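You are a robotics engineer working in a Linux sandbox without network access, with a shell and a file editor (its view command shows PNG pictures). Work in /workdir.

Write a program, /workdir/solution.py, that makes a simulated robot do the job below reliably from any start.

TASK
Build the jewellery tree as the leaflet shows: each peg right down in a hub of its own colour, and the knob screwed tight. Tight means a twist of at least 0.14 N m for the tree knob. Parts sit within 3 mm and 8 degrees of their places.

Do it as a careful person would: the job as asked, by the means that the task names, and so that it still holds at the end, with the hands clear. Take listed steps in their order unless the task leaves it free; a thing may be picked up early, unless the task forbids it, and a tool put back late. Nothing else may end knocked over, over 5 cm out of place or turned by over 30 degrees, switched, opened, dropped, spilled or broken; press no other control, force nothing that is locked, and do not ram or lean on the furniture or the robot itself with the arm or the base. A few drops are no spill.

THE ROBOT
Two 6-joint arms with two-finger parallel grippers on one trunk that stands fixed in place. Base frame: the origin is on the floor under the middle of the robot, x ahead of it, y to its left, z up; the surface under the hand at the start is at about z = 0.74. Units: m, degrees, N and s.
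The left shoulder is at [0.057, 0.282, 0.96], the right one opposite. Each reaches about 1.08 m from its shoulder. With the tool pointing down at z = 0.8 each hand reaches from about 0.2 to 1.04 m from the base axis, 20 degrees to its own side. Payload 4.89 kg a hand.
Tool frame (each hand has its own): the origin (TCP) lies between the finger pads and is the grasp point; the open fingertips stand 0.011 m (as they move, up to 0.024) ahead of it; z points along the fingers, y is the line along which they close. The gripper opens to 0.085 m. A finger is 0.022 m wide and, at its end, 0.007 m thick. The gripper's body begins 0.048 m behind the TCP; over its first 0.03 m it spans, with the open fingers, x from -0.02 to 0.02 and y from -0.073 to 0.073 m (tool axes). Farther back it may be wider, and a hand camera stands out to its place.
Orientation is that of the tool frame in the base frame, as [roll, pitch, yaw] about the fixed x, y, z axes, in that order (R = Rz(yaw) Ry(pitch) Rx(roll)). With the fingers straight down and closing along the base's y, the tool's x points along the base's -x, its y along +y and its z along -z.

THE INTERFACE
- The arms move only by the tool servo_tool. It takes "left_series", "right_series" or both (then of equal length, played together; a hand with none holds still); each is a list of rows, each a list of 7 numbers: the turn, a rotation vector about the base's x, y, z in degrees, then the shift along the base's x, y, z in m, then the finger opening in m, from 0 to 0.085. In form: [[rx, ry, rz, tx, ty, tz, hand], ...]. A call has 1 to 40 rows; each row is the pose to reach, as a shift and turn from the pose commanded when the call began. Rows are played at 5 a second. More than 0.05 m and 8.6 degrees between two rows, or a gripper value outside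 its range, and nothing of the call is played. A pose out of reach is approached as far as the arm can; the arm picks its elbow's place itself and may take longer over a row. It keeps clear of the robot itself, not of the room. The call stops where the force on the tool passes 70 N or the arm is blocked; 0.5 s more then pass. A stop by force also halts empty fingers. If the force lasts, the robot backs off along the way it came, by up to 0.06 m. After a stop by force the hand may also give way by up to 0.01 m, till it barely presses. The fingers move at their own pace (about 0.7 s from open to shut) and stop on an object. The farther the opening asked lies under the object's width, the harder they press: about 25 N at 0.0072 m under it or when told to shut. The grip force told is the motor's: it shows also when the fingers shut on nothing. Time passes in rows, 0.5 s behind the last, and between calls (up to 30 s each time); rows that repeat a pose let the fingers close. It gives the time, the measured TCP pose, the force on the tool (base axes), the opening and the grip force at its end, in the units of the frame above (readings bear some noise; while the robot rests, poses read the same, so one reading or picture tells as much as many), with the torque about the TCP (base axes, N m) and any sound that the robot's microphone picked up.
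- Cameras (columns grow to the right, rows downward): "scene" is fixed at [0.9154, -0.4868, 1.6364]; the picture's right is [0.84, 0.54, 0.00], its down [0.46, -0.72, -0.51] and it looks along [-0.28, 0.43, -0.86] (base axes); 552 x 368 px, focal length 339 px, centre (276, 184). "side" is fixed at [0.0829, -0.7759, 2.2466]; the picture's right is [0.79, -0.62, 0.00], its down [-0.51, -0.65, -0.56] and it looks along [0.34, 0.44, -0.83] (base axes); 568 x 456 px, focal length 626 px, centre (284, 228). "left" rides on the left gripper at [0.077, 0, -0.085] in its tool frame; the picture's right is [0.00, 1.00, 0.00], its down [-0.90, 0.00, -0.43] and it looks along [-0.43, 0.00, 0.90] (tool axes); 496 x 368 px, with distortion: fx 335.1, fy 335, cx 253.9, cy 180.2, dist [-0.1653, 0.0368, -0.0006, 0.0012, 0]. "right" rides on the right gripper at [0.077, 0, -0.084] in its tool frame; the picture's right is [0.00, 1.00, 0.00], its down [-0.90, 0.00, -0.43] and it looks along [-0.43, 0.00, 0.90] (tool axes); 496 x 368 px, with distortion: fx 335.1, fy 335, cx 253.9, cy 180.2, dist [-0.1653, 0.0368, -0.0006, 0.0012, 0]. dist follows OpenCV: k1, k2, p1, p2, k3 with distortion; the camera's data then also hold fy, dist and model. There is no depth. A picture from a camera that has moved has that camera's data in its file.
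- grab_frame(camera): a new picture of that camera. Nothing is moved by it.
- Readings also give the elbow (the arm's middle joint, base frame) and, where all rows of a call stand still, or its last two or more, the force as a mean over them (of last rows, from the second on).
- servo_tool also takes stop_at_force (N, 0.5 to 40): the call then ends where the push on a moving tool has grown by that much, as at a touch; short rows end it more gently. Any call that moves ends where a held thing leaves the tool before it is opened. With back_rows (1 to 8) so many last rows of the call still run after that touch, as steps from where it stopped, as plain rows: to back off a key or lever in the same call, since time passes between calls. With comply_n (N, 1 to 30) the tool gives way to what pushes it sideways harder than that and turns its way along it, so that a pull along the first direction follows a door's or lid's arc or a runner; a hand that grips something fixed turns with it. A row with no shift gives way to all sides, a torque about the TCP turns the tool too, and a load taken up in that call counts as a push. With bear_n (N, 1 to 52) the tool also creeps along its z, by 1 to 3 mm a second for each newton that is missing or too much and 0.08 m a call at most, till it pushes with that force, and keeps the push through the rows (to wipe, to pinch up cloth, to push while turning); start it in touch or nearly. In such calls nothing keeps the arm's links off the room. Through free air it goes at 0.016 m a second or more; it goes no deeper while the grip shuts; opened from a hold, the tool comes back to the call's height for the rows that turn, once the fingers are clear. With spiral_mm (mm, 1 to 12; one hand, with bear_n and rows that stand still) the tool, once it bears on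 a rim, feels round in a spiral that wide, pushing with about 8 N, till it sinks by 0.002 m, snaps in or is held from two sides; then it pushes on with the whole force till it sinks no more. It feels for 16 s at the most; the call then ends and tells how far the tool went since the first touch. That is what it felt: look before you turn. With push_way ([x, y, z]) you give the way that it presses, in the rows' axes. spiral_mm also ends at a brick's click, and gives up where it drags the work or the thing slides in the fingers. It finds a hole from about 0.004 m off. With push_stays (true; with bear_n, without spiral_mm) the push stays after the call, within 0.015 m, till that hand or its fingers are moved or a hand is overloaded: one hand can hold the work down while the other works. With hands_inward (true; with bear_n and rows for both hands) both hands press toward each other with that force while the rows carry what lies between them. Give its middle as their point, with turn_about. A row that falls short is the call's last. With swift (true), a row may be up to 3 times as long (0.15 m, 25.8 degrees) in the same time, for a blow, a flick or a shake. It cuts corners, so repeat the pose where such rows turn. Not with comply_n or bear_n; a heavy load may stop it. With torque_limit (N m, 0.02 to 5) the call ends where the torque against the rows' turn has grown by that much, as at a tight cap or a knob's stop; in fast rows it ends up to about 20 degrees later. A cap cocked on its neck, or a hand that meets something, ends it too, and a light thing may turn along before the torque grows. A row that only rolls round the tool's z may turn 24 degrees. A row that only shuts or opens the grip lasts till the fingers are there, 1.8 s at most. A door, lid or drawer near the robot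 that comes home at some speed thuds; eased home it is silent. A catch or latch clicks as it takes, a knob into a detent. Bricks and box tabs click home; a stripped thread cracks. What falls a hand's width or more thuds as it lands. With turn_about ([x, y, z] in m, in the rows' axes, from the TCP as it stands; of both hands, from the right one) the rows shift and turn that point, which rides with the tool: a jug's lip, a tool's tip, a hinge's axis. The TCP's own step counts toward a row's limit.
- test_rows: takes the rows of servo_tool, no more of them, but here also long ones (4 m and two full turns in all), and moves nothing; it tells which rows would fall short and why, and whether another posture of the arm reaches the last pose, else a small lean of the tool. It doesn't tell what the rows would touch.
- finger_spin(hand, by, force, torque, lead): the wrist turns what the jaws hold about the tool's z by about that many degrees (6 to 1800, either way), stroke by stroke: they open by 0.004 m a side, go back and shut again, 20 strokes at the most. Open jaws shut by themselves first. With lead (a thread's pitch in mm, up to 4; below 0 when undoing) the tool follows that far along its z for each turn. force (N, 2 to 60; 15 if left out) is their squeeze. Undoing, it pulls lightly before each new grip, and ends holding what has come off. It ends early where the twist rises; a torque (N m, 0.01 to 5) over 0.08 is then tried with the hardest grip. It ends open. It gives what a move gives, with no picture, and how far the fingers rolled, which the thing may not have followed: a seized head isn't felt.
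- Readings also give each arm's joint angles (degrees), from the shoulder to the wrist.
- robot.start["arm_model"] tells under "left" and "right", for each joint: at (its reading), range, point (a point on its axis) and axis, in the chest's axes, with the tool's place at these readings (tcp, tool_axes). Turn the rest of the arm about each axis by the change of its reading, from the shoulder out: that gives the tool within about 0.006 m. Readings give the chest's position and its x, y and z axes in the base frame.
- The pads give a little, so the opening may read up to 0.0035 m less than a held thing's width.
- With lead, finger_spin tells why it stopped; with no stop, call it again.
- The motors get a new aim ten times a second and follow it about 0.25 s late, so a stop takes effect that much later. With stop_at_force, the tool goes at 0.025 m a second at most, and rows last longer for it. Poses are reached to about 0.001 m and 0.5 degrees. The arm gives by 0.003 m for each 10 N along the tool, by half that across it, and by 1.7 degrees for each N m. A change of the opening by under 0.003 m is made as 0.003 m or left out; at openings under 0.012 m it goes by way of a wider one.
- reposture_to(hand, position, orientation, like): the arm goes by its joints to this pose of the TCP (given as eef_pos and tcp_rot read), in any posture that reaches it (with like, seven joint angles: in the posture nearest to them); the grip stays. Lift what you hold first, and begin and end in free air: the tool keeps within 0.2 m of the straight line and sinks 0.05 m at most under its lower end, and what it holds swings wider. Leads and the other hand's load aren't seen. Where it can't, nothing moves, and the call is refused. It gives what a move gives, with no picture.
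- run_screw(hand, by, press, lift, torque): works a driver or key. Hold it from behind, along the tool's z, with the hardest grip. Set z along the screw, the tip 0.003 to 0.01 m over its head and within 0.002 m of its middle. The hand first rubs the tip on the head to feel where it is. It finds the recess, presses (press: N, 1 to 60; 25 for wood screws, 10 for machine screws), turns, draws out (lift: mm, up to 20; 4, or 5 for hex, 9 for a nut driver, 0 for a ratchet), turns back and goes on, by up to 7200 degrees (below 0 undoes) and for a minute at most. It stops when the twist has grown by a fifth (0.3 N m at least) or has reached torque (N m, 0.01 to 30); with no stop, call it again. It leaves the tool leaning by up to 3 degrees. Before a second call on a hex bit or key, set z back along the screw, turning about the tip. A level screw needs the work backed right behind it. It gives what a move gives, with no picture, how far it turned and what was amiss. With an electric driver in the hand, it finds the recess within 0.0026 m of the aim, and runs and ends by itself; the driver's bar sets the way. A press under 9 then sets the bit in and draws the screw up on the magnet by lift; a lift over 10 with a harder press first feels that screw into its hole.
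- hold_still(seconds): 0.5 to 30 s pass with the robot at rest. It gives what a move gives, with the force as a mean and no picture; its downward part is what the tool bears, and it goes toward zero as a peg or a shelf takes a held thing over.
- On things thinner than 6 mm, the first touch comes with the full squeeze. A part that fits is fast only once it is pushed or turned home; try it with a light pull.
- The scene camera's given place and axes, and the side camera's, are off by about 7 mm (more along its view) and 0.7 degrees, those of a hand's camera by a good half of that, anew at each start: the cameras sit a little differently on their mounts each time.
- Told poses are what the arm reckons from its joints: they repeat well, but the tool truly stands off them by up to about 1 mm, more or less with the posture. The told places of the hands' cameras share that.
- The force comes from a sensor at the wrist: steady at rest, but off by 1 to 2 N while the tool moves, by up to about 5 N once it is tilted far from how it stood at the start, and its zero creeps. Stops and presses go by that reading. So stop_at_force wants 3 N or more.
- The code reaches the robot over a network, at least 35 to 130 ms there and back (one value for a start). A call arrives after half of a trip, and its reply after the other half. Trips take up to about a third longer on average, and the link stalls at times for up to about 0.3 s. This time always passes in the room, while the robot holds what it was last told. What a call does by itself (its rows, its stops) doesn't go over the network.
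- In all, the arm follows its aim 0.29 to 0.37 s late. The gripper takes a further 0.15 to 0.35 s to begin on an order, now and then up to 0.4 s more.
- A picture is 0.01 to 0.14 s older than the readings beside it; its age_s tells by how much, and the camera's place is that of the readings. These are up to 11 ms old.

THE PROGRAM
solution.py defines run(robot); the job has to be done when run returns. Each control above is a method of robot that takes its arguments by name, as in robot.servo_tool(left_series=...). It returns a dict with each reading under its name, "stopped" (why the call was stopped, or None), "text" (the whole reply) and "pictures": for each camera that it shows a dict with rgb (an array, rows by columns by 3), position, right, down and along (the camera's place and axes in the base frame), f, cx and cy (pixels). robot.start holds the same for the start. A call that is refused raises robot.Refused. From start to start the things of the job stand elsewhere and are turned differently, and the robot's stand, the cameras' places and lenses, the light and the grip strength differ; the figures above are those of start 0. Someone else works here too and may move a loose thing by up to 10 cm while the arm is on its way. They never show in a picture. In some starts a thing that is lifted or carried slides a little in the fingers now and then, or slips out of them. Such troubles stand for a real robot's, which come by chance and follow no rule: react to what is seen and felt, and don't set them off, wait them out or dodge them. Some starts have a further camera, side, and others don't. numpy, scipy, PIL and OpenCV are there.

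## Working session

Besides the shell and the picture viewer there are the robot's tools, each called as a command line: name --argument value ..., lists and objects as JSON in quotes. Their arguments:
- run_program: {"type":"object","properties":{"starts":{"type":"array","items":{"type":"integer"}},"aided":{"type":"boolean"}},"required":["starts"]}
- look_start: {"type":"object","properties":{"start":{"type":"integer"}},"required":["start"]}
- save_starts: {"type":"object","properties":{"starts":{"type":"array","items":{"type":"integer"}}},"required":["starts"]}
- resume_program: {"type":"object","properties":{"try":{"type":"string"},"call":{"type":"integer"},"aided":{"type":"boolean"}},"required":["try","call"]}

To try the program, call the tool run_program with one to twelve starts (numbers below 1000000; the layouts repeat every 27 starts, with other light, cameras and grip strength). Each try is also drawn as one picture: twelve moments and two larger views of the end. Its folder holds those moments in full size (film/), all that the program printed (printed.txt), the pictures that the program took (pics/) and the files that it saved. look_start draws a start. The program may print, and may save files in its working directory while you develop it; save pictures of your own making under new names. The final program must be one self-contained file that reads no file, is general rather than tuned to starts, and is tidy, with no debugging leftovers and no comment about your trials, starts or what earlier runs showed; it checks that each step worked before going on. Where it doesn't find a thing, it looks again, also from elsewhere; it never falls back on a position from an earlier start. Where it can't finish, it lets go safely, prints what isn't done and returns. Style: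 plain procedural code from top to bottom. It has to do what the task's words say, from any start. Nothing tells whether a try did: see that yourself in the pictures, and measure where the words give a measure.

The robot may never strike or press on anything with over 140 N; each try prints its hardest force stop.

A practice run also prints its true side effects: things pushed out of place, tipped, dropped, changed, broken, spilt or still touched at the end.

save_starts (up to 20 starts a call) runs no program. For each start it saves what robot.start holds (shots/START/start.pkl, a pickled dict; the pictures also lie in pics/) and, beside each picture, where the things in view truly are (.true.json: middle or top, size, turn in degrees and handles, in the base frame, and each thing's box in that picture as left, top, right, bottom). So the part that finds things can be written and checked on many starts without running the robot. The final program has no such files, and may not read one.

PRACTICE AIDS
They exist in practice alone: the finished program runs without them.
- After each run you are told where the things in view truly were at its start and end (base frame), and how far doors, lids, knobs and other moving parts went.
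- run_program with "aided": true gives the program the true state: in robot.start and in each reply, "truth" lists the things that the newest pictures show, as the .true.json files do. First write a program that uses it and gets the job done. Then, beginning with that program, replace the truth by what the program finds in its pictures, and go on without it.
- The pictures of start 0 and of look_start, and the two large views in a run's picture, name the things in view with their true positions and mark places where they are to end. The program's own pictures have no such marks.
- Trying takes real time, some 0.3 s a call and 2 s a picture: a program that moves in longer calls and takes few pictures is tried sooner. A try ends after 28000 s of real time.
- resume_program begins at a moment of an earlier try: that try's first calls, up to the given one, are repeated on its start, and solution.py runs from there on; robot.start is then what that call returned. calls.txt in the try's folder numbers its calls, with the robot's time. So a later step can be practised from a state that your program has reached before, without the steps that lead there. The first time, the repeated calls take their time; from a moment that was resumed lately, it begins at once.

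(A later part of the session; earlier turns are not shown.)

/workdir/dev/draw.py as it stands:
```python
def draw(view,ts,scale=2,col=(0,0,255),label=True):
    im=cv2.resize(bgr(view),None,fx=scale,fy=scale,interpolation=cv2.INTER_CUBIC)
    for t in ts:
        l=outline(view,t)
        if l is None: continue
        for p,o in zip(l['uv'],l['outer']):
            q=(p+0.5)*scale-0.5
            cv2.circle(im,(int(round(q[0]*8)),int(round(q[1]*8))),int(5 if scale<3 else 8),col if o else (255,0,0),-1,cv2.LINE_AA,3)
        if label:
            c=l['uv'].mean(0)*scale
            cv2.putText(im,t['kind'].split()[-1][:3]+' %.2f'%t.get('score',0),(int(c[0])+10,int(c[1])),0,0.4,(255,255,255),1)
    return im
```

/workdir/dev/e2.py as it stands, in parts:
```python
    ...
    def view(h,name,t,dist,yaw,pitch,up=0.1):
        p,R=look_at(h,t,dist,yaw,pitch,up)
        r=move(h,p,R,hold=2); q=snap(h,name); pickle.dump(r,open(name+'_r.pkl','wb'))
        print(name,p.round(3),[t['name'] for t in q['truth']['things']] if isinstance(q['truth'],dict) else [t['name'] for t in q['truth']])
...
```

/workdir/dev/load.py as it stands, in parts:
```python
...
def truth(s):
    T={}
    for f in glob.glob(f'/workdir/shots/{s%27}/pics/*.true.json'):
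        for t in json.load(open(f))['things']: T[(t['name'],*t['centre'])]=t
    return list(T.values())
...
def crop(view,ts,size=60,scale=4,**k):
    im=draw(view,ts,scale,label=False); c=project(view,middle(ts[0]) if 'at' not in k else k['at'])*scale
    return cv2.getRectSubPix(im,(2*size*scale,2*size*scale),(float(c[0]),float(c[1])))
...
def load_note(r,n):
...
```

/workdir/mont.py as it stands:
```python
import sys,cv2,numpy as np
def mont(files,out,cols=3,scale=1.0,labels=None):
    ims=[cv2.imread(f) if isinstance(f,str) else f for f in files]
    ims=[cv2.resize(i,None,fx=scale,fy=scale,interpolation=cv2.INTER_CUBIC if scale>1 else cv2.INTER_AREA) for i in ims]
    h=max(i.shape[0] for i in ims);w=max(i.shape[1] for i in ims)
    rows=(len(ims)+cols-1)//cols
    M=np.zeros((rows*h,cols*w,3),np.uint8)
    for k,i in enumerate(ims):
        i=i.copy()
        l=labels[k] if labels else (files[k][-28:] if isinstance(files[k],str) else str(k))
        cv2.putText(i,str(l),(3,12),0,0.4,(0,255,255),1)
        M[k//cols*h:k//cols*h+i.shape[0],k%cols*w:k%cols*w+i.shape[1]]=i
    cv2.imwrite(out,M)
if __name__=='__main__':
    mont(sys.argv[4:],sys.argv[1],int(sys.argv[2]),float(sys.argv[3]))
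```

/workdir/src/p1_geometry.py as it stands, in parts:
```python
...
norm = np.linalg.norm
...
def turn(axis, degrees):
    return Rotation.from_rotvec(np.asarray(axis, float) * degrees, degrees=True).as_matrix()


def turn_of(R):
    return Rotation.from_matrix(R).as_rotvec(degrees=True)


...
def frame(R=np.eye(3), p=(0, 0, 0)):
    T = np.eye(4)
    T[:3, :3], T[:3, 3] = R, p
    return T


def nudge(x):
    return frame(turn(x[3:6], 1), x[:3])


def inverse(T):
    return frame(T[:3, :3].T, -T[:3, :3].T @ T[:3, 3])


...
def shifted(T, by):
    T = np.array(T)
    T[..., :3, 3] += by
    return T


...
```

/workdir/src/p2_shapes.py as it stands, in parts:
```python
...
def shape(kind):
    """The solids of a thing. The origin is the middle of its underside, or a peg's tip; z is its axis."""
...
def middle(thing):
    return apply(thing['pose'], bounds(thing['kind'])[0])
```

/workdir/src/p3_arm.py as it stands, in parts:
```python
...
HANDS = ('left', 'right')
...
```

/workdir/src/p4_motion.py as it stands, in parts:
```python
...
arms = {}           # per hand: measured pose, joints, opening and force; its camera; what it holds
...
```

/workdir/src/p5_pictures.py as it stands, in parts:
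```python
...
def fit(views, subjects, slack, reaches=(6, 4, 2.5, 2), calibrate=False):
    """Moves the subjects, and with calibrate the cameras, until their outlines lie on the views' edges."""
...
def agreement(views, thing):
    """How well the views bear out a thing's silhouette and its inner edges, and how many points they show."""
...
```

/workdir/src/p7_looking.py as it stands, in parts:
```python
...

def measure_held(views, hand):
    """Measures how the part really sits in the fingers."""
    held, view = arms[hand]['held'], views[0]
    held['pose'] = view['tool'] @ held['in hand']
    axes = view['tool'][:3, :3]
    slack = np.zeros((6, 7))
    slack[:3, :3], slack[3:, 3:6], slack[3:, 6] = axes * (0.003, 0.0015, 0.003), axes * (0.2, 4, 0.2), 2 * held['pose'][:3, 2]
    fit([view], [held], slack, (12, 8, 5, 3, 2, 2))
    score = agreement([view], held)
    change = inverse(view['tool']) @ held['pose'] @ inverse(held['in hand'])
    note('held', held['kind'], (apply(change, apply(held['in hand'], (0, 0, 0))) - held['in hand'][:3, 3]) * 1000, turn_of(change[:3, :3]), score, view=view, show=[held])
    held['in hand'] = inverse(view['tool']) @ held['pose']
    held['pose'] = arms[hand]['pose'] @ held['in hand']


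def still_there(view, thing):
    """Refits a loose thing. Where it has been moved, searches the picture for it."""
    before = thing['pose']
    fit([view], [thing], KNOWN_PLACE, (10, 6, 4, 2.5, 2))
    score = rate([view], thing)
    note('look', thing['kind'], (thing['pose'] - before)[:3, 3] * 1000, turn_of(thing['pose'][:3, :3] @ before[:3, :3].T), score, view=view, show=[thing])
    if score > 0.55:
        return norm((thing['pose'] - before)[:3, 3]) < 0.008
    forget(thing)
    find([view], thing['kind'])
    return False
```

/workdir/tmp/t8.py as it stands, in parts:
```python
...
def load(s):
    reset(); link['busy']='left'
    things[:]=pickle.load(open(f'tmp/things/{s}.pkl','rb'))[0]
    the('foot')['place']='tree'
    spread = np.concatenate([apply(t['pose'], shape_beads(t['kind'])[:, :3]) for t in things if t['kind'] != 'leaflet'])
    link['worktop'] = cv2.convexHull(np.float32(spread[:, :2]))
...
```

run_program --starts '[2]'

```text
start 2: the program ran to its end; ended at 1780 s after 949 calls; force stops 0; side effects: none; picture: runs/023_start2/film.png
truly, at the start (base frame, m): marble tree foot middle [0.598, -0.073, 0.874], turned -84.0 degrees; ring dish middle [0.583, 0.092, 0.752], turned -13.0 degrees; brass spacer middle [0.936, -0.197, 0.758], turned 170.0 degrees; teal tree peg middle [0.624, 0.324, 0.759], turned -87.0 degrees; teal tree peg middle [0.626, 0.28, 0.759], turned -87.0 degrees; teal tree peg middle [0.628, 0.24, 0.759], turned -87.0 degrees; teal tree peg middle [0.63, 0.196, 0.759], turned -87.0 degrees; teal tree hub middle [0.913, -0.107, 0.757], turned -105.0 degrees; brass spacer middle [0.773, -0.047, 0.758], turned -64.0 degrees; pink tree peg middle [0.756, 0.282, 0.759], turned -76.0 degrees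; pink tree peg middle [0.767, 0.241, 0.759], turned -76.0 degrees; pink tree peg middle [0.778, 0.198, 0.759], turned -76.0 degrees; pink tree peg middle [0.788, 0.158, 0.759], turned -76.0 degrees; pink tree hub middle [0.691, -0.248, 0.757], turned -171.0 degrees; brass spacer middle [0.791, -0.28, 0.758], turned -135.0 degrees; yellow tree peg middle [0.588, -0.296, 0.759], turned -112.0 degrees
truly, at the end (base frame, m): marble tree foot middle [0.598, -0.073, 0.874], turned -84.0 degrees; ring dish middle [0.598, -0.072, 0.774], turned 96.0 degrees; brass spacer middle [0.598, -0.074, 0.804], turned -92.0 degrees; teal tree peg middle [0.642, -0.109, 0.867], turned -145.0 degrees; teal tree peg middle [0.633, -0.028, 0.867], turned -58.0 degrees; teal tree peg middle [0.553, -0.037, 0.867], turned 45.0 degrees; teal tree peg middle [0.562, -0.117, 0.867], turned 156.0 degrees; teal tree hub middle [0.598, -0.073, 0.839], turned -84.0 degrees; brass spacer middle [0.598, -0.073, 0.944], turned -75.0 degrees; pink tree peg middle [0.549, -0.078, 0.931], turned 87.0 degrees; pink tree peg middle [0.593, -0.024, 0.931], turned -3.0 degrees; pink tree peg middle [0.666, -0.054, 0.764], turned -95.0 degrees; pink tree peg middle [0.603, -0.122, 0.931], turned 176.0 degrees; pink tree hub middle [0.598, -0.073, 0.909], turned -84.0 degrees; brass spacer middle [0.598, -0.073, 0.874], turned -146.0 degrees; yellow tree peg middle [0.63, -0.1, 0.994], turned -121.0 degrees
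```

```bash
cd /workdir; grep -v '^thread' runs/023_start2/log.txt | cut -c1-330 | head -150
```

```text
things #001
rod right [0.5968 -0.0737] 6.336 0.9904 ((0.479 -50.78) (0.8105 6.223) (0.8141 6.246) (0.8154 6.289) (0.8164 6.336) (0.5005 17.44)) #002
step dish #003
look dish [0.848 -0.3936 -0.068] [-0.0549 0.0056 -0.0667] 0.9892 #004
grip dish right False 0.0238 [2.25 0.65 -0.6] 
held dish [-1.69 0.09 1.01] [0.01 1.98 0.02] (0 0.7282 87) #005
tree foot [-0.99 -0.85 1.41] [0.0068 0.054 -0.009] (0.9191 0.7028 165) #006
entry dish right 0 90 0.1921 #007
landed True [0.082 0.62 -1.042] [0.81 0.69 3.05] 
after #008
step spacer #009
look spacer [-0.0779 0.9526 -0.1578] [-0.0142 -0.0792 0.0348] 0.9876 #010
grip spacer right False 0.0209 [1.71 0.83 -1.31] 
held spacer [-0.411 0.6769 -0.7643] [0.0002 0.4306 -0.0102] (0.9278 0.09089 94) #011
tree foot [-0.0232 0.084 1.188] [0.0037 0.0326 -0.0144] (0.9244 0.7116 163) #012
entry spacer right 0 90 0.1984 #013
landed True [0.228 -0.192 0.8946] [0.05 0.09 1.04] 
after #014
step teal hub #015
look teal hub [-0.7585 0.9031 0.0698] [0.0238 0.0512 0.0168] 0.928 #016
grip teal hub right False 0.0382 [0.22 0.74 -0.03] 
held teal hub [-0.6611 1.009 -0.7508] [-0.3298 0.0322 -0.3092] (0.9106 0.7794 102) #017
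tree foot [-0.2815 -0.0545 1.222] [0.0087 0.0378 0.0025] (0.9222 0.6598 159) #018
entry teal hub right 0 0 0.122 #019
landed True [-0.12 0.36 1.37] [-0.21 -0.25 0.82] 
after #020
step teal peg #021
look teal peg [2.49 0.04 -0.45] [0.0032 -0.0784 -0.1678] 0.9746 #022
grip teal peg left False 0.0101 [-0.44 1.17 -0.56] 
held teal peg [-1.56 0.19 1.4] [-0.0487 -0.1094 -0.08] (0.99 0.2857 34) #023
tree teal hub [0.61 -0.06 1.38] [0.1137 -0.1064 -0.4266] (0.8783 0.8344 204) #024
entry teal peg left 2 10 0.3033 #025
press -0.7:1,0,-0.0 0.1:0,-0,-0.0 1.4:0,0,0.1 2.3:1,0,-0.1 3.3:0,0,0.3 4.7:-0,1,2.3 6.7:0,0,3.5 7.6:-1,1,4.6 9.4:-1,1,5.9 10.7:-0,1,6.4 13.0:1,1,6.3 15.0:1,1,6.7 16.9:0,0,6.2 18.7:1,0,6.4 20.3:1,0,7.2 20.6:1,-0,12.0 20.8:0,-1,15.5 23.2:0,0,14.8 
relieved [-0.27 -0.34 -5.63] [0.0329 0.6976 0.8185] 
tree teal hub [0.417 0.7841 0.3962] [0.0961 -0.1309 0.2549] (0.9001 0.8081 150) #026
peg [0.01 0.26 -17.94] [0.1742 0.2507 0] (0.9114 0.3023 109) #027
step teal peg #028
look teal peg [2.5 -0.33 -0.5] [0.0042 -0.0984 -0.0789] 0.977 #029
grip teal peg left False 0.0101 [-0.55 0.78 -0.34] 
held teal peg [-1.97 0.62 0.84] [0.0163 -0.3086 0.0663] (0.8835 0.2856 37) #030
tree teal hub [0.77 2.02 0.25] [-0.127 -0.3287 -0.0453] (0.9168 0.8325 185) #031
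entry teal peg left 1 10 0.3034 #032
press -1.9:0,1,0.2 -1.2:0,1,0.4 0.8:0,0,0.2 1.7:0,0,0.3 2.2:0,1,0.2 3.0:0,1,0.5 4.2:-0,0,3.4 5.9:-0,-0,5.7 7.2:-1,-0,6.7 8.9:-0,0,8.4 11.0:-0,0,9.9 12.9:-1,0,9.6 14.8:-1,-0,9.4 17.1:0,0,9.5 18.5:1,0,10.1 20.1:-0,1,10.9 21.1:-0,0,15.3 22.8:1,0,16.0 
relieved [0.18 -0.87 -4.83] [-0.5036 0.2545 -0.2605] 
tree teal hub [0.1119 -0.5595 -0.2191] [-0.1769 -0.4594 -0.1466] (0.9274 0.7745 127) #033
peg [-0.06 -0.03 -17.64] [-0.1269 0.4107 -0] (0.9622 0.3089 107) #034
step teal peg #035
look teal peg [2.25 -0.3 -0.52] [0.0042 -0.0997 -0.1322] 0.9766 #036
grip teal peg left False 0.0101 [-0.16 0.84 -0.84] 
held teal peg [-1.35 0.56 0.83] [-0.0456 -0.338 -0.2192] (0.95 0.2855 37) #037
tree teal hub [1.4 -0.38 0.23] [-0.1931 0.0221 0.149] (0.8841 0.8452 182) #038
entry teal peg left 0 -40 0.3075 #039
press -0.3:-0,0,0.0 0.6:-1,-0,-0.3 1.5:-0,-0,0.1 1.8:0,-0,0.1 2.5:0,-0,0.2 4.0:-0,-1,0.8 4.5:-0,-1,3.6 5.8:-0,-1,5.5 6.9:0,-1,7.1 7.8:0,-0,8.7 9.4:1,-1,10.7 10.7:-0,-0,12.4 12.4:1,0,12.2 14.5:0,0,12.5 16.5:0,-0,12.4 18.3:1,1,12.3 20.1:1,1,12.2 20.7:1,1,14.4 22.7:1,-0,15.2 
relieved [0.36 -0.49 -5.06] [0.5823 -0.2338 0.7839] 
tree teal hub [-0.5497 -1.06 0.334] [-0.0991 0.2496 -0.0207] (0.8617 0.7973 116) #040
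peg [0.09 0.16 -18.16] [0.3195 -0.0652 -0] (0.9164 0.3288 109) #041
step teal peg #042
look teal peg [1.81 -1.43 -0.54] [0.004 -0.0946 -0.0762] 0.9844 #043
grip teal peg left False 0.0101 [-0.64 1.5 -0.36] 
held teal peg [-0.7773 0.1935 0.5182] [-0.0216 -0.1365 -0.0394] (0.9989 0.2662 36) #044
tree teal hub [-0.41 -1.56 -0.78] [0.254 0.4467 0.0384] (0.8967 0.8904 159) #045
entry teal peg left 3 -10 0.4008 #046
press -1.8:-0,0,0.1 0.0:-0,0,0.1 1.0:-1,-0,0.2 1.6:-1,0,0.1 2.5:-1,-0,-0.2 3.2:-1,0,-0.1 4.6:-0,0,3.3 5.6:-1,0,4.3 7.0:-1,0,5.9 8.4:-2,-0,7.7 10.1:-0,-0,9.1 12.2:-0,0,8.9 14.1:-1,-0,9.2 15.7:-1,-1,9.3 17.7:-1,1,9.2 20.0:-1,-1,9.4 20.3:-1,1,11.7 20.8:-0,-0,15.2 22.6:-1,0,15.4 
relieved [0.19 -0.92 -4.88] [-0.104 0.2137 0.83] 
tree teal hub [-0.3987 0.9996 -0.1607] [0.1089 0.2127 -0.5919] (0.8994 0.8321 106) #047
peg [0.11 -0.13 -17.84] [-0.3664 0.0017 -0] (0.9608 0.2868 109) #048
step spacer #049
rod left [0.5979 -0.0737] 7.207 0.9982 ((0.4837 -41.54) (0.5392 -9.264) (0.7485 5.032) (0.7613 7.207) (0.7502 8.09) (0.7328 11.88)) #050
look spacer [0.2733 1.126 -0.2249] [0.0343 -0.0686 0.0775] 0.9688 #051
grip spacer right False 0.0205 [1.21 0.65 -0.91] 
held spacer [-0.4243 -0.481 -1.118] [-0.0026 0.4398 0.0172] (0.9997 0 95) #052
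tree foot [-2.42 -0.59 1.38] [0.0018 0.0011 -0.041] (0.9107 0.7021 161) #053
entry spacer right 0 345 0.2088 #054
landed True [0.012 -0.272 0.9536] [0.58 0.44 0.9] 
after #055
step pink hub #056
look pink hub [-0.0937 0.5732 0.0513] [0.0226 0.0017 -0.0354] 0.9169 #057
grip pink hub right False 0.0382 [1.19 0.74 -0.46] 
held pink hub [-0.6625 0.9061 0.8808] [-0.21 2.43 -0.21] (0.887 0.7624 128) #058
tree foot [1.02 -0.22 1.45] [0.02 -0.0073 0.0029] (0.9301 0.6824 143) #059
entry pink hub right 0 0 0.1142 #060
landed True [0.244 -0.066 0.8605] [-0.05 0.48 0.74] 
after #061
step pink peg #062
look pink peg [2.32 0.29 -0.35] [0.0197 -0.0776 -0.0206] 0.9978 #063
grip pink peg left False 0.0097 [-0.13 0.7 -0.41] 
held pink peg [-0.4486 0.3938 0.0872] [0.0165 -0.1809 0.0625] (0.9805 0.2197 36) #064
tree pink hub [-0 0.55 2.24] [-0.1693 -0.1607 -0.27] (0.9071 0.8368 151) #065
entry pink peg left 2 2.425e-05 0.1669 #066
press -1.0:0,-0,0.1 0.2:0,-0,0.1 1.1:0,0,0.5 2.0:0,-0,0.3 2.7:0,-1,1.7 3.7:1,-1,3.7 4.9:1,-2,5.5 6.0:0,-2,7.0 7.4:1,-1,9.8 8.5:0,-1,11.0 10.5:1,0,13.2 11.7:1,0,13.4 14.1:0,2,13.3 15.8:0,-0,12.8 18.0:1,0,12.8 19.9:0,0,13.5 21.3:1,1,15.3 22.9:-0,1,15.4 
relieved [0.04 -1.07 -5.24] [-0.3166 -1.024 0.6496] 
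tree pink hub [1.234 -0.3061 -0.0068] [0.072 -0.1071 -0.3409] (0.9009 0.7494 111) #067
peg [0.01 -0.05 -17.5] [0.0101 -0.1252 0] (0.9306 0.3112 102) #068
step pink peg #069
look pink peg [2.04 0.24 -0.27] [0.0185 -0.0729 -0.0961] 0.9964 #070
grip pink peg left False 0.0097 [-0.45 0.95 -0.67] 
held pink peg [-0.8412 0.5965 0.1255] [-0.0058 -0.1819 -0.0208] (0.8258 0.2996 37) #071
tree pink hub [1.118 0.7404 0.0468] [-0.1653 0.0028 -0.2631] (0.9297 0.8434 141) #072
entry pink peg left 1 1.078e-05 0.1628 #073
press -1.6:-0,-0,0.2 0.0:0,-0,-0.2 0.5:-0,0,0.1 2.0:0,1,0.7 2.2:-0,-0,2.3 2.1:-0,-1,5.3 3.5:0,-1,6.6 5.1:-0,-0,5.5 6.8:-1,-1,7.9 8.7:0,-0,9.4 10.6:0,1,9.3 13.0:-0,1,9.4 14.3:0,1,9.5 16.6:-0,-0,9.6 18.9:-0,-0,8.6 19.1:-0,0,12.0 20.0:-1,1,15.8 22.4:-1,2,16.1 
relieved [-0.67 -1.47 -4.01] [-0.4523 0.7127 0.2531] 
tree pink hub [-0.2622 -0.1414 0.0934] [-0.0124 0.1304 0.7346] (0.924 0.7967 100) #074
peg [0.04 0.15 -17.56] [0.242 -0.0669 -0] (0.9455 0.3564 102) #075
step pink peg #076
look pink peg [1.67 0.39 -0.26] [0.0188 -0.0739 -0.0934] 0.9959 #077
grip pink peg left False 0.0097 [0 1.03 -0.89] 
held pink peg [-1.81 0.35 -3.38] [0.08 -2.54 -0.07] (0.7931 0.2827 39) #078
tree pink hub [0.6918 -1.147 -0.1154] [-0.1142 0.4072 0.1163] (0.9073 0.828 138) #079
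entry pink peg left 0 -1.262e-05 0.1863 #080
press -2.0:-0,0,0.4 -0.6:0,0,0.6 0.2:0,-0,1.9 0.3:-0,-0,3.8 0.5:1,-0,5.7 0.8:0,-0,6.7 0.9:1,1,8.4 1.2:0,1,9.8 2.3:0,1,10.6 2.7:-0,1,10.6 4.1:1,1,10.7 5.9:0,1,10.6 7.8:0,1,11.2 9.6:1,2,11.7 11.4:0,2,11.7 13.2:1,1,11.9 15.2:0,2,12.1 17.0:0,2,11.7 18.9:0,2,12.4 20.5:0,2,12.9 22.6:1,3,13.6 
relieved [0.2 -1.48 -4.61] [-0.0599 0.2736 0.7351] 
tree pink hub [-1.081 -0.0064 0.3411] [-0.0939 0.0654 -0.6628] (0.9366 0.7868 68) #081
peg [0.52 1.05 -16.36] [0.433 -1.12 0] (0 0.2123 103) #082
step pink peg #083
look pink peg [-0.0265 -0.2931 -0.1095] [-0.0147 0.0573 -0.0798] 0.972 #084
grip pink peg left False 0.0097 [0.77 -0.95 -0.18] 
put pink peg [0.3517 0.4525 -0.1228] [0.9 -1 0.7] 
look pink peg [2.95 0.12 -0.44] [0.0031 -0.083 -0.3485] 0.998 #085
grip pink peg left False 0.0097 [0.02 1.2 -0.82] 
held pink peg [-0.9371 0.4522 0.3727] [0.0493 0.2837 0.0198] (0.8552 0.218 29) #086
tree pink hub [-1.15 -0.77 -1.5] [0.5075 -0.0768 0.419] (0.8709 0.8436 165) #087
entry pink peg left 3 -15 0.1458 #088
press -1.0:0,0,-0.2 -0.3:-0,0,-0.1 0.7:-0,-0,0.3 1.5:0,-1,1.2 1.8:-0,-1,3.2 2.5:1,-0,4.2 2.9:1,0,5.1 3.6:-0,-0,5.7 4.6:0,1,7.1 5.9:0,0,9.1 7.7:-0,1,12.0 8.6:1,1,12.4 10.1:0,1,12.6 12.7:1,1,12.6 15.1:1,1,12.4 16.7:0,1,12.6 18.6:0,1,13.0 19.3:-0,1,15.5 20.7:0,1,15.6 23.0:1,1,15.7 
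relieved [-0.53 -1.52 -5.35] [-0.3312 0.2841 1.094] 
tree pink hub [0.5987 0.334 0.2458] [0.1488 -0.0289 -0.4705] (0.8805 0.7528 109) #089
peg [0.11 0.09 -17.31] [0.221 -0.1065 0] (0.8675 0.3845 103) #090
step spacer #091
rod left [0.5982 -0.0739] 5.795 0.9987 ((0.4306 -42.86) (0.6861 -0.418) (0.7024 5.795) (0.7009 6.287) (0.7004 6.616) (0.5161 31.4)) #092
look spacer [1.17 1.51 -0.37] [-0.0656 -0.0368 0.012] 0.979 #093
grip spacer left False 0.0209 [0.85 0.48 -0.91] 
held spacer [0.2553 0.7106 -0.8759] [-0.0174 -0.0473 0.0147] (0.9997 0.09091 96) #094
tree foot [0.16 2.88 1.14] [-0.0026 0.0053 0.0409] (0.9128 0.7611 158) #095
entry spacer left 0 345 0.2049 #096
landed True [-0.11 0.258 0.0843] [-0.23 0.61 1.12] 
after #097
step yellow hub #098
look yellow hub [-0.65 2.33 -0.01] [-0 0 -1.59] 0 #099
look yellow hub [0.1439 1.216 0.6319] [0.059 -0.0356 -0.1944] 0.8972 #100
grip yellow hub right False 0.0382 [1.63 0.07 -0.65] 
held yellow hub [-0.0762 -0.6734 0.0852] [-0.0808 -0.332 0.0429] (0.8935 0.8207 101) #101
tree foot [-1.97 -3.09 1.27] [0.0048 -0.0066 0.0125] (0.9153 0.6905 138) #102
entry yellow hub right 0 180 0.1027 #103
landed True [-0.01 -0.21 1.5] [0.21 0.18 1.8] 
after #104
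step yellow peg #105
look yellow peg [-0.743 1.161 -0.1038] [-0.0232 -0.0565 0.0149] 0.8186 #106
grip yellow peg right False 0.0097 [-0.85 -0.03 1.58] 
held yellow peg [-0.7484 0.6684 -1.13] [-0.0034 0.0334 -0.0034] (0.9304 0.2689 29) #107
tree yellow hub [0.31 0.5 1.37] [-0.0024 0.2487 -0.0412] (0.8361 0.8866 231) #108
entry yellow peg right 1 1.614e-05 0.1905 #109
```

View /workdir/runs/023_start2/film.png

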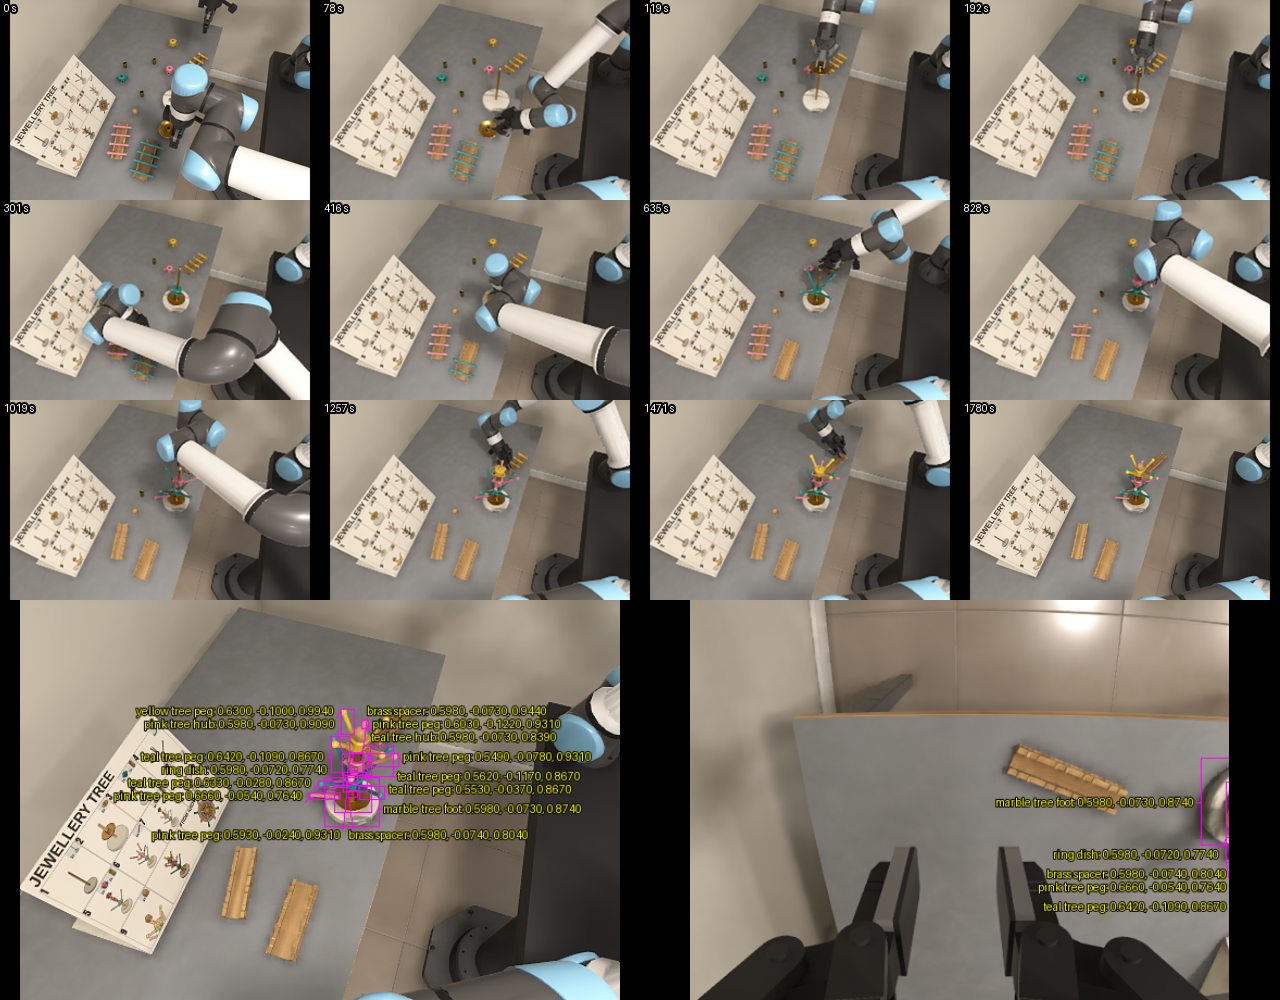

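```bash
cd /workdir; grep -v '^thread' runs/023_start2/log.txt | cut -c1-420 | tail -n +151; ls -l --time-style=full-iso runs/023_start2/n0{01,03,09,15,21,28,49,62}.pkl runs/023_start2/n1{05,20}.pkl runs/023_start2/log.txt runs/023_start2/film.png| awk '{print $7,$9}'; awk '{print $4}' runs/023_start2/calls.txt | sort | uniq -c; tail -8 runs/023_start2/calls.txt; grep '^thread' runs/023_start2/log.txt | sed -n '24,35p'
```

```text
press -0.7:0,-0,-0.2 -0.3:0,-0,-0.5 1.1:1,-0,-0.6 1.8:0,-0,-0.3 3.2:0,-1,-0.4 4.4:0,-1,1.2 6.5:0,-1,2.0 8.2:1,0,3.4 9.8:-1,-1,3.8 11.6:-0,-1,4.1 13.9:-1,-0,3.0 15.7:-1,-1,3.8 18.0:-1,-1,3.8 19.6:-0,-0,3.9 20.1:1,-0,7.3 20.5:0,1,10.3 21.4:0,3,12.4 22.1:-0,4,15.9 22.3:1,6,18.3 22.7:1,9,23.2 
relieved [0.13 -1.79 -3.13] [-0.1683 -1.031 0.2372] 
tree yellow hub [-1.144 0.4497 0.0697] [-0.1278 0.1525 0.3231] (0.7444 0.811 144) #110
peg [-0.34 -0.2 -17.57] [-0.18 2.34 -0] (0.8711 0.276 94) #111
step yellow peg #112
look yellow peg [-0.578 -0.2019 -0.1679] [-0.0255 -0.0619 0.017] 0.844 #113
grip yellow peg right False 0.0097 [-0.47 0.11 0.88] 
held yellow peg [0.9982 -0.0661 -0.4355] [-0.0126 0.0704 -0.0152] (0.9989 0.2534 33) #114
tree yellow hub [0.6761 -0.2523 -0.2552] [0.2973 -0.1668 -0.1153] (0.9093 0.8637 146) #115
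entry yellow peg right 0 7.981e-08 0.2181 #116
press -0.7:0,0,0.1 -0.0:-0,0,0.1 1.2:-0,0,-0.0 2.3:-0,0,-0.0 2.6:0,-0,0.1 3.6:0,-0,3.1 4.6:-0,-1,4.5 5.9:-1,-0,6.0 7.6:-1,1,8.2 8.7:-1,1,9.3 10.8:-1,2,11.1 11.7:-1,2,12.0 13.7:0,2,11.8 16.0:-1,2,12.2 18.4:-0,3,12.1 19.9:-0,3,12.4 21.0:0,4,16.0 21.1:-0,6,19.9 21.7:0,9,24.5 
relieved [0.25 -1.13 -2.09] [-0.2322 0.6411 0.0607] 
tree yellow hub [0.7062 0.8913 0.2883] [0.1218 -0.0879 0.3899] (0.8239 0.7679 113) #117
peg [0.26 -0.22 -17.55] [-0.4043 0.6834 0] (0.885 0.1956 95) #118
step yellow peg #119
look yellow peg [-0.94 -1.39 -0.18] [-0.0269 -0.0659 -0.2286] 0.8042 #120
grip yellow peg right False 0.0101 [-1.18 -0.39 1.35] 
held yellow peg [-0.33 -2 -1.19] [0.0003 -0.5126 0.0268] (0.922 0.2682 44) #121
tree yellow hub [-0.6289 -0.5479 0.4256] [-0.1472 -0.3227 0.2164] (0.8178 0.7909 248) #122
entry yellow peg right 3 15 0.1843 #123
press -1.7:0,0,-0.5 -0.3:0,0,-0.0 1.4:0,1,-0.6 1.6:1,0,-0.7 2.8:1,0,-0.5 3.6:1,1,0.2 4.5:0,1,4.1 6.4:0,0,3.6 8.0:-1,1,6.4 9.6:-1,0,7.5 10.8:0,1,8.2 13.6:-0,1,7.8 15.0:1,1,7.4 16.4:-0,1,8.7 18.4:-1,1,9.0 20.3:-0,1,9.2 22.2:-0,1,8.8 23.8:-1,1,8.9 
relieved [0.32 -3.47 -3.03] [-0.28 -2.11 0.65] 
tree yellow hub [1.298 -1.2 -0.373] [-0.1133 -0.1296 -0.5671] (0.7596 0.7953 136) #124
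peg [-0.48 -0.01 -19.84] [0.2 3.44 0] (0.6014 0 91) #125
step yellow peg #126
look yellow peg [-1.136 -1.268 -0.1272] [-0.0254 -0.062 0.261] 0.8129 #127
grip yellow peg right False 0.0101 [-1.03 -0.24 2.04] 
held yellow peg [-1.53 -0.98 -1.58] [-0.0037 -0.2132 -0.01] (0.9913 0.2358 27) #128
tree yellow hub [-0.5399 0.056 0.1033] [-0.0857 0.4333 0.1368] (0.7983 0.8476 224) #129
entry yellow peg right 2 27 0.2789 #130
press -1.5:0,-0,0.3 -0.5:0,-0,0.2 0.7:1,0,0.2 2.0:0,0,0.2 2.6:1,1,1.1 3.3:0,0,2.1 5.1:1,0,3.2 6.7:1,-0,4.6 8.0:-0,-0,5.5 9.5:0,-0,6.2 11.8:1,0,6.5 13.5:0,0,6.3 15.4:0,0,6.4 17.2:1,1,6.6 19.7:0,-1,6.1 20.1:0,-0,8.1 22.0:1,1,9.4 24.1:-0,1,9.6 
relieved [-0.39 -1 -6.25] [0.5528 0.0858 1.254] 
tree yellow hub [-0.7817 -0.3758 0.1393] [-0.1765 0.1036 -0.5915] (0.8222 0.761 118) #131
peg [0.01 -0.38 -17.42] [-0.3563 0.063 0] (0.8574 0.3828 96) #132
step knob #133
look knob [-0.37 1.45 -0.02] [0.0004 -0.031 -0.0009] 0.8658 #134
grip knob left False 0.0281 [-0.11 0.32 -0.01] 
held knob [1.42 0.2 -1.89] [-0 1.85 0] (0.958 0.1094 46) #135
tree yellow hub [3.11 0.55 -0.08] [0.1918 0.091 0.2026] (0.8841 0.7856 203) #136
entry knob left 0 180 0.1824 #137
knob touch [0.16 1.03 10.74] [0 2.2 0] #138
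spin [-0.84 0.53 8.64] [0.27 0.93 -0.19] 0.0421 {'stopped': None, 'time_s': 1644.2, 'fingers rolled': 910.0, 'strokes': 6, 'pictures': {}} #139
spin [-0.04 0.53 6.04] [-0.34 0.3 -0.12] 0.041 {'stopped': None, 'time_s': 1708.4, 'fingers rolled': 900.0, 'strokes': 6, 'pictures': {}} #140
spin [-0.44 0.33 4.34] [0.05 0.24 -0.61] 0.041 {'stopped': 'the twist at the wrist rose to the torque asked for', 'time_s': 1770.0, 'fingers rolled': 664.0, 'strokes': 6, 'pictures': {}} #141
00:00:00.000000000 runs/023_start2/film.png
17:41:02.261756229 runs/023_start2/log.txt
16:38:46.723322091 runs/023_start2/n001.pkl
16:39:03.190333209 runs/023_start2/n003.pkl
16:40:27.761602560 runs/023_start2/n009.pkl
16:41:42.425194607 runs/023_start2/n015.pkl
16:42:48.490174252 runs/023_start2/n021.pkl
16:45:03.798520006 runs/023_start2/n028.pkl
16:50:52.094462127 runs/023_start2/n049.pkl
16:52:47.926996901 runs/023_start2/n062.pkl
17:07:47.222605274 runs/023_start2/n105.pkl
17:17:20.337710480 runs/023_start2/n120.pkl
      3 finger_spin
    140 grab_frame
    806 servo_tool
942 1708.4 s finger_spin
943 1708.4 s grab_frame
944 1770.0 s finger_spin
945 1770.0 s grab_frame
946 1771.7 s servo_tool
947 1773.8 s servo_tool
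948 1778.4 s servo_tool
949 1779.7 s servo_tool
thread 0.18 False [0.1 0.2 41.99] [0.44 -0.3 -0.58] 
thread 0.2173 False [-0.09 -0.04 5.49] [-0.64 0.96 -0.52] 
thread 0.004 False [0.02 -0.21 181.9] [0.14 -0.34 0.4] 
thread 0.012 False [-0.13 0.27 174.9] [-0.2 -0.13 0.34] 
thread 0.015 False [0.04 -0.27 170.8] [-0.23 0.24 -0.19] 
thread 0.017 False [0.05 0.35 169.7] [-0.12 -0.13 -0.33] 
thread 0.019 False [0.02 -0.07 166.7] [-0.38 -0.23 -0.03] 
thread 0.022 False [0.18 -0.15 164.9] [-0.35 -0.5 0.14] 
thread 0.03 False [-0.13 0.2 156.2] [2.99 0.66 2.02] 
thread 0.06 False [-0.4 0.07 126.2] [0.06 -0.54 0.31] 
thread 0.1 False [-0.21 -0.09 86.57] [-0.14 -0.27 0.31] 
thread 0.14 False [0.23 -0.15 46.17] [-0.28 -0.25 0.79] 
```

```bash
cd /workdir; ls -l --time-style=full-iso runs/021_*/things.pkl runs/020_*/survey.pkl | awk '{print substr($7,1,8),$9}' | tr '\n' ' '; echo; awk '{printf "%s%.1f ", ($4=="grab_frame"?"|G":""), $2-p; p=$2} NR==230{exit}' runs/023_start2/calls.txt; echo; python - <<'E'
import glob,pickle,os
prev=None
for f in sorted(glob.glob('/workdir/runs/023_start2/n*.pkl'))[::7]:
    d=pickle.load(open(f,'rb')); t,r,c=d['link']['time'],os.path.getmtime(f),d['link']['calls']
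    if prev: print(f[-7:-4],t,'%.2f'%((r-prev[1])/(t-prev[0])),end=' | ')
    prev=(t,r)
E
```

```text
15:30:41 runs/020_start0/survey.pkl 15:30:57 runs/020_start11/survey.pkl 15:30:58 runs/020_start12/survey.pkl 15:30:58 runs/020_start13/survey.pkl 15:30:41 runs/020_start16/survey.pkl 15:30:56 runs/020_start19/survey.pkl 15:30:41 runs/020_start22/survey.pkl 15:30:42 runs/020_start24/survey.pkl 15:30:26 runs/020_start4/survey.pkl 15:30:26 runs/020_start5/survey.pkl 15:30:26 runs/020_start6/survey.pkl 15:30:27 runs/020_start8/survey.pkl 16:17:36 runs/021_start1/things.pkl 16:17:42 runs/021_start2/things.pkl 16:17:33 runs/021_start3/things.pkl 16:17:36 runs/021_start7/things.pkl 16:17:29 runs/021_start9/things.pkl 
1.3 1.1 2.4 2.3 |G0.0 2.4 |G0.1 2.1 |G0.1 3.3 |G0.1 5.3 |G0.1 3.4 2.3 |G0.0 2.5 |G0.1 2.1 |G0.1 3.3 |G0.1 5.3 |G0.1 31.9 |G0.0 2.6 3.9 |G0.1 1.5 1.9 1.5 1.5 1.6 1.5 2.1 1.7 8.4 |G0.0 1.8 |G0.0 1.7 1.7 1.5 1.5 1.5 |G0.1 1.3 1.7 1.7 1.5 1.5 1.5 1.6 1.7 2.7 2.9 3.1 3.1 3.1 2.3 2.5 2.0 2.1 |G0.0 2.4 5.3 |G0.1 1.3 2.1 1.5 2.2 1.9 4.2 |G0.0 1.8 |G0.0 1.7 1.7 1.5 1.5 1.5 |G0.1 1.3 1.7 1.7 1.5 1.6 1.5 1.5 1.7 2.5 3.1 2.9 3.1 2.9 2.2 2.1 2.1 |G0.0 2.3 3.1 |G0.1 1.5 2.2 1.5 1.5 1.5 1.5 2.1 1.7 3.3 |G0.1 1.7 |G0.1 1.7 1.7 1.5 1.5 1.5 |G0.1 1.3 1.7 1.7 1.5 1.5 1.5 1.5 1.8 2.5 2.9 3.1 3.1 1.7 2.2 2.1 |G0.0 3.7 3.9 5.1 1.5 |G0.1 1.4 2.1 1.5 1.5 1.5 1.5 2.1 2.1 5.5 4.9 |G0.0 2.2 |G0.0 2.3 1.8 1.5 1.5 1.5 |G0.0 1.3 1.4 1.3 1.3 1.3 1.5 1.3 1.3 1.3 1.3 1.3 1.3 1.3 1.3 1.3 1.3 1.4 1.3 1.3 1.5 1.5 1.5 2.3 2.1 1.7 |G0.1 2.5 |G0.1 2.8 6.5 3.5 |G0.0 1.4 1.9 1.5 1.5 1.5 1.5 1.9 1.9 5.5 |G0.0 2.4 |G0.0 2.6 1.7 1.5 1.5 1.5 |G0.1 1.3 1.3 1.3 1.3 1.3 1.3 1.3 1.3 1.4 1.3 1.3 1.3 1.3 1.3 1.3 1.3 1.3 1.3 1.3 
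008 146.2 0.95 | 015 210.4 1.16 | 022 286.9 0.99 | 029 373.1 1.55 | 036 446.8 1.68 | 043 525.6 1.66 | 050 599.3 1.24 | 057 670.4 0.76 | 064 759.1 0.87 | 071 827.8 2.40 | 078 896.7 2.85 | 085 991.3 1.83 | 092 1065.7 2.62 | 099 1138.1 0.97 | 106 1245.7 0.78 | 113 1315.0 3.70 | 120 1386.8 4.33 | 127 1467.1 4.41 | 134 1545.3 3.93 | 141 1770.0 3.39 | 
```

```bash
cd /workdir; cat > tmp/t9.py <<'E'
exec(open('dev/load.py').read())
ims=[]
for n in (23,71,78,86,107,121):
    views,show=load_note('023',n); v=views[0]; t=show[0]
    ims.append(crop(v,show,60,4,at=middle(t)))
cv2.imwrite('tmp/a.png',np.vstack([np.hstack(ims[:3]),np.hstack(ims[3:])]))
E
python tmp/t9.py
```

```text
(no output)
```

View /workdir/tmp/a.png

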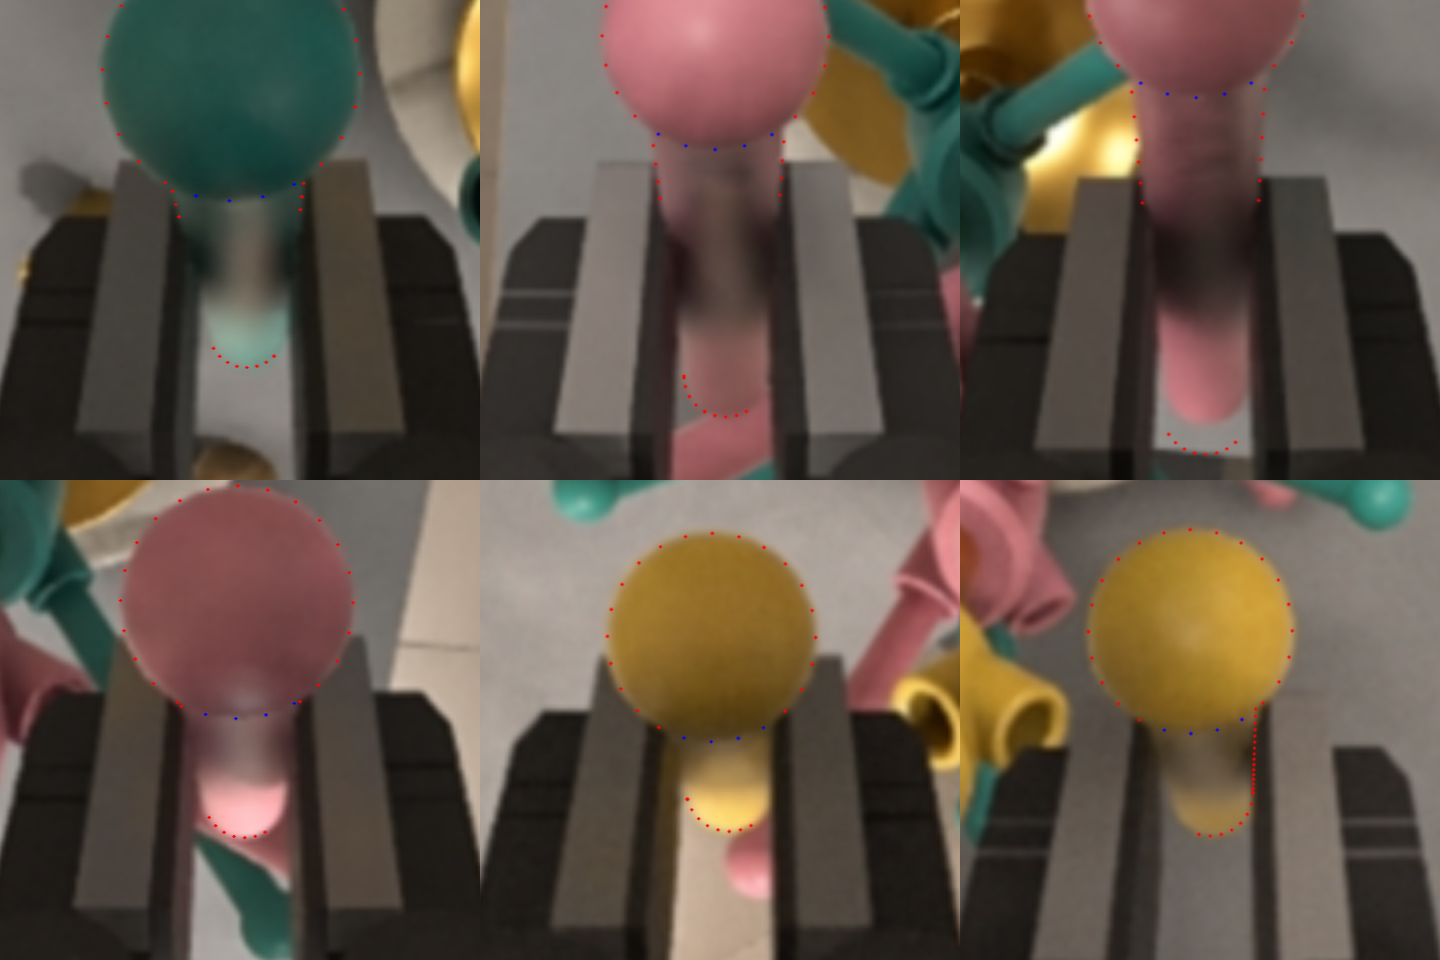

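```bash
cd /workdir; python - <<'E'
p='/workdir/src/p5_pictures.py'; s=open(p).read()
s+='''

def fit_well(views, thing, slack, enough=0.85):
    """Fits one thing from several beginnings and keeps the best. Gives its score."""
    start, pivot, best = thing['pose'], middle(thing), (-1, 0, None)
    beginnings = [(np.zeros(slack.shape[1]), reaches) for reaches in ((4, 2.5, 2), (8, 5, 3, 2), (14, 9, 6, 4, 2.5, 2))]
    beginnings += [(z, (12, 8, 5, 3, 2, 2)) for z in np.random.default_rng(0).normal(0, 1.5, (24, slack.shape[1]))]
    for k, (z, reaches) in enumerate(beginnings):
        if k >= 3 and best[1] > enough:
            break
        thing['pose'] = shifted(nudge(slack @ z) @ shifted(start, -pivot), pivot)
        fit(views, [thing], slack, reaches)
        fit(views, [thing], 0.5 * slack, (2, 2))
        score, inner, points = agreement(views, thing)
        best = max(best, (score + 0.5 * inner - 3 / (points + 1), score, thing['pose']), key=lambda b: b[0])
    thing['pose'] = best[2]
    return best[1]
'''
open(p,'w').write(s)
p='/workdir/src/p7_looking.py'; s=open(p).read()
a=s.index('def measure_held'); b=s.index('def still_there')
s=s[:a]+'''def measure_held(views, hand):
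    """Measures how the part really sits in the fingers, working in the tool's frame."""
    held = arms[hand]['held']
    views = [{**view, 'told': inverse(view['tool']) @ view['told'], 'tool': np.eye(4)} for view in views]
    held['pose'] = before = held['in hand']
    slack = np.c_[np.diag([0.002, 0.001, 0.002, 0.5, 3, 0.5]), np.r_[0, 0, 0, 2 * before[:3, 2]]]
    score = fit_well(views, held, slack, 0.6 if held['kind'] == 'dish' else 0.85)
    note('held', held['kind'], (held['pose'] - before)[:3, 3] * 1000, turn_of(held['pose'][:3, :3] @ before[:3, :3].T), agreement(views, held), view=views, show=[held])
    held['in hand'], held['pose'] = held['pose'], arms[hand]['pose'] @ held['pose']
    return score


'''+s[b:]
open(p,'w').write(s)
E
cat > tmp/t9.py <<'E'
exec(open('dev/load.py').read())
import re
def note(*a,**k): print(*a)
for l in open('runs/023_start2/log.txt'):
    if l.startswith('held'):
        n=int(l.split('#')[1]); views,_=load_note('023',n+1); h=views[0]['hand']; t=arms[h]['held']
        v=re.findall(r'\[(.*?)\]',l); sh,rot=[np.array(x.split(),float) for x in v[:2]]
        T=t['in hand']; t['in hand']=frame(turn(-rot,1)@T[:3,:3],T[:3,3]-sh/1e3)
        t0=time.time(); measure_held(views,h)
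        if time.time()-t0>1: print('  %.1fs'%(time.time()-t0))
# truth check of look
for n in (22,29,36,43,63,70,77):
    v,s=load_note('023',n); m=middle(s[0]); load_note('023',1); m0=min((middle(t) for t in things if t['kind']==s[0]['kind']),key=lambda p:norm(p-m))
    c=min((np.array(x['centre']) for x in truth(2)),key=lambda p:norm(p-m)); print(n,(m0-c)*1e3,(m-c)*1e3)
print({h:arms[h]['mount error']*([1e3]*3+[1]*3) for h in HANDS})
E
python tmp/t9.py
```

```text
held dish [ 0.239  0.451 -1.69 ] [-0.878  2.817 -1.533] (np.float64(0.0), np.float64(0.8253558014287731), 183)
  1.2s
held spacer [-0.722  0.597 -0.295] [ 0.287  0.674 -0.415] (np.float64(0.9598287752076247), 0.0, 192)
held teal hub [-0.849  1.06  -0.693] [-0.413 -0.123 -0.38 ] (np.float64(0.9046310345650164), np.float64(0.8088135722400325), 201)
held teal peg [-1.353  0.564  1.224] [-0.198 -0.047 -0.221] (np.float64(0.9619577236498817), np.float64(0.4444187022075847), 73)
held teal peg [-1.964  0.517  0.973] [ 0.055 -0.338  0.072] (np.float64(0.9169050706821539), np.float64(0.43923192749554235), 72)
held teal peg [-0.595  0.583  0.271] [-2.613 -0.413  2.191] (np.float64(0.8612477969846575), np.float64(0.3767156235513159), 78)
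held teal peg [-0.513  0.2    0.005] [-0.029 -0.018 -0.032] (np.float64(0.9902931353050659), np.float64(0.42216090087953734), 72)
held spacer [-0.559 -0.646 -0.982] [-0.007  0.445  0.008] (np.float64(0.9984341958535276), 0.0, 190)
held pink hub [-0.639  0.879  0.858] [-0.107  2.472 -0.04 ] (np.float64(0.8761892812428259), np.float64(0.7935071653648722), 256)
held pink peg [-0.374  0.298 -0.244] [-0.036  0.036 -0.056] (np.float64(0.9563577292976198), np.float64(0.33210151988844205), 71)
held pink peg [-1.055  0.658  0.394] [-0.039 -0.239 -0.07 ] (np.float64(0.8879228857178434), np.float64(0.4784110800040108), 74)
held pink peg [-0.067  0.508  0.117] [-0.039  0.113 -0.062] (np.float64(0.9379763999472999), np.float64(0.3345998989115762), 78)
held pink peg [-0.478  0.17   0.075] [0.056 0.372 0.05 ] (np.float64(0.8955805906552173), np.float64(0.30726182277535663), 61)
held spacer [ 0.194  0.597 -1.002] [ 0.04  -0.101 -0.037] (np.float64(0.9968441200061452), 0.0, 196)
held yellow hub [-0.462 -0.558  0.791] [-0.271 -0.675  0.072] (np.float64(0.8953919772942355), np.float64(0.8316550807505422), 198)
held yellow peg [-0.589  0.594 -1.189] [0.063 0.044 0.071] (np.float64(0.9976937805444059), np.float64(0.43247456456997946), 54)
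held yellow peg [ 1.117  0.008 -0.355] [-0.008  0.071 -0.012] (np.float64(0.8947453844922427), np.float64(0.3778369307432772), 65)
held yellow peg [-0.404 -1.488 -0.92 ] [-0.038 -0.793 -0.061] (np.float64(0.8206856227555671), np.float64(0.43697254611645664), 56)
held yellow peg [-1.818 -0.95  -1.264] [-0.059 -0.29  -0.078] (np.float64(0.9745012753504603), np.float64(0.3622165921685421), 54)
held knob [ 1.54   0.331 -2.447] [-0.088  1.474  0.034] (np.float64(0.9135096320193291), np.float64(0.1264209840054182), 96)
22 [-0.012 -0.711  0.058] [ 2.483 -0.835 -0.317]
29 [-0.151 -0.327  0.079] [ 2.355 -0.733 -0.325]
36 [ 0.197 -0.498  0.023] [ 2.449 -0.928 -0.406]
43 [ 0.34  -0.196 -0.083] [ 2.158 -1.7   -0.535]
63 [ 0.027 -0.275  0.003] [ 2.347  0.    -0.284]
70 [-0.224  0.032  0.046] [ 1.836  0.198 -0.166]
77 [-0.072 -0.022  0.059] [ 1.618  0.292 -0.143]
{'left': array([ 1.48 , -1.023,  3.579, -0.199, -0.097,  0.32 ]), 'right': array([ 3.049, -0.988,  2.3  ,  0.176, -0.077,  0.299])}
```

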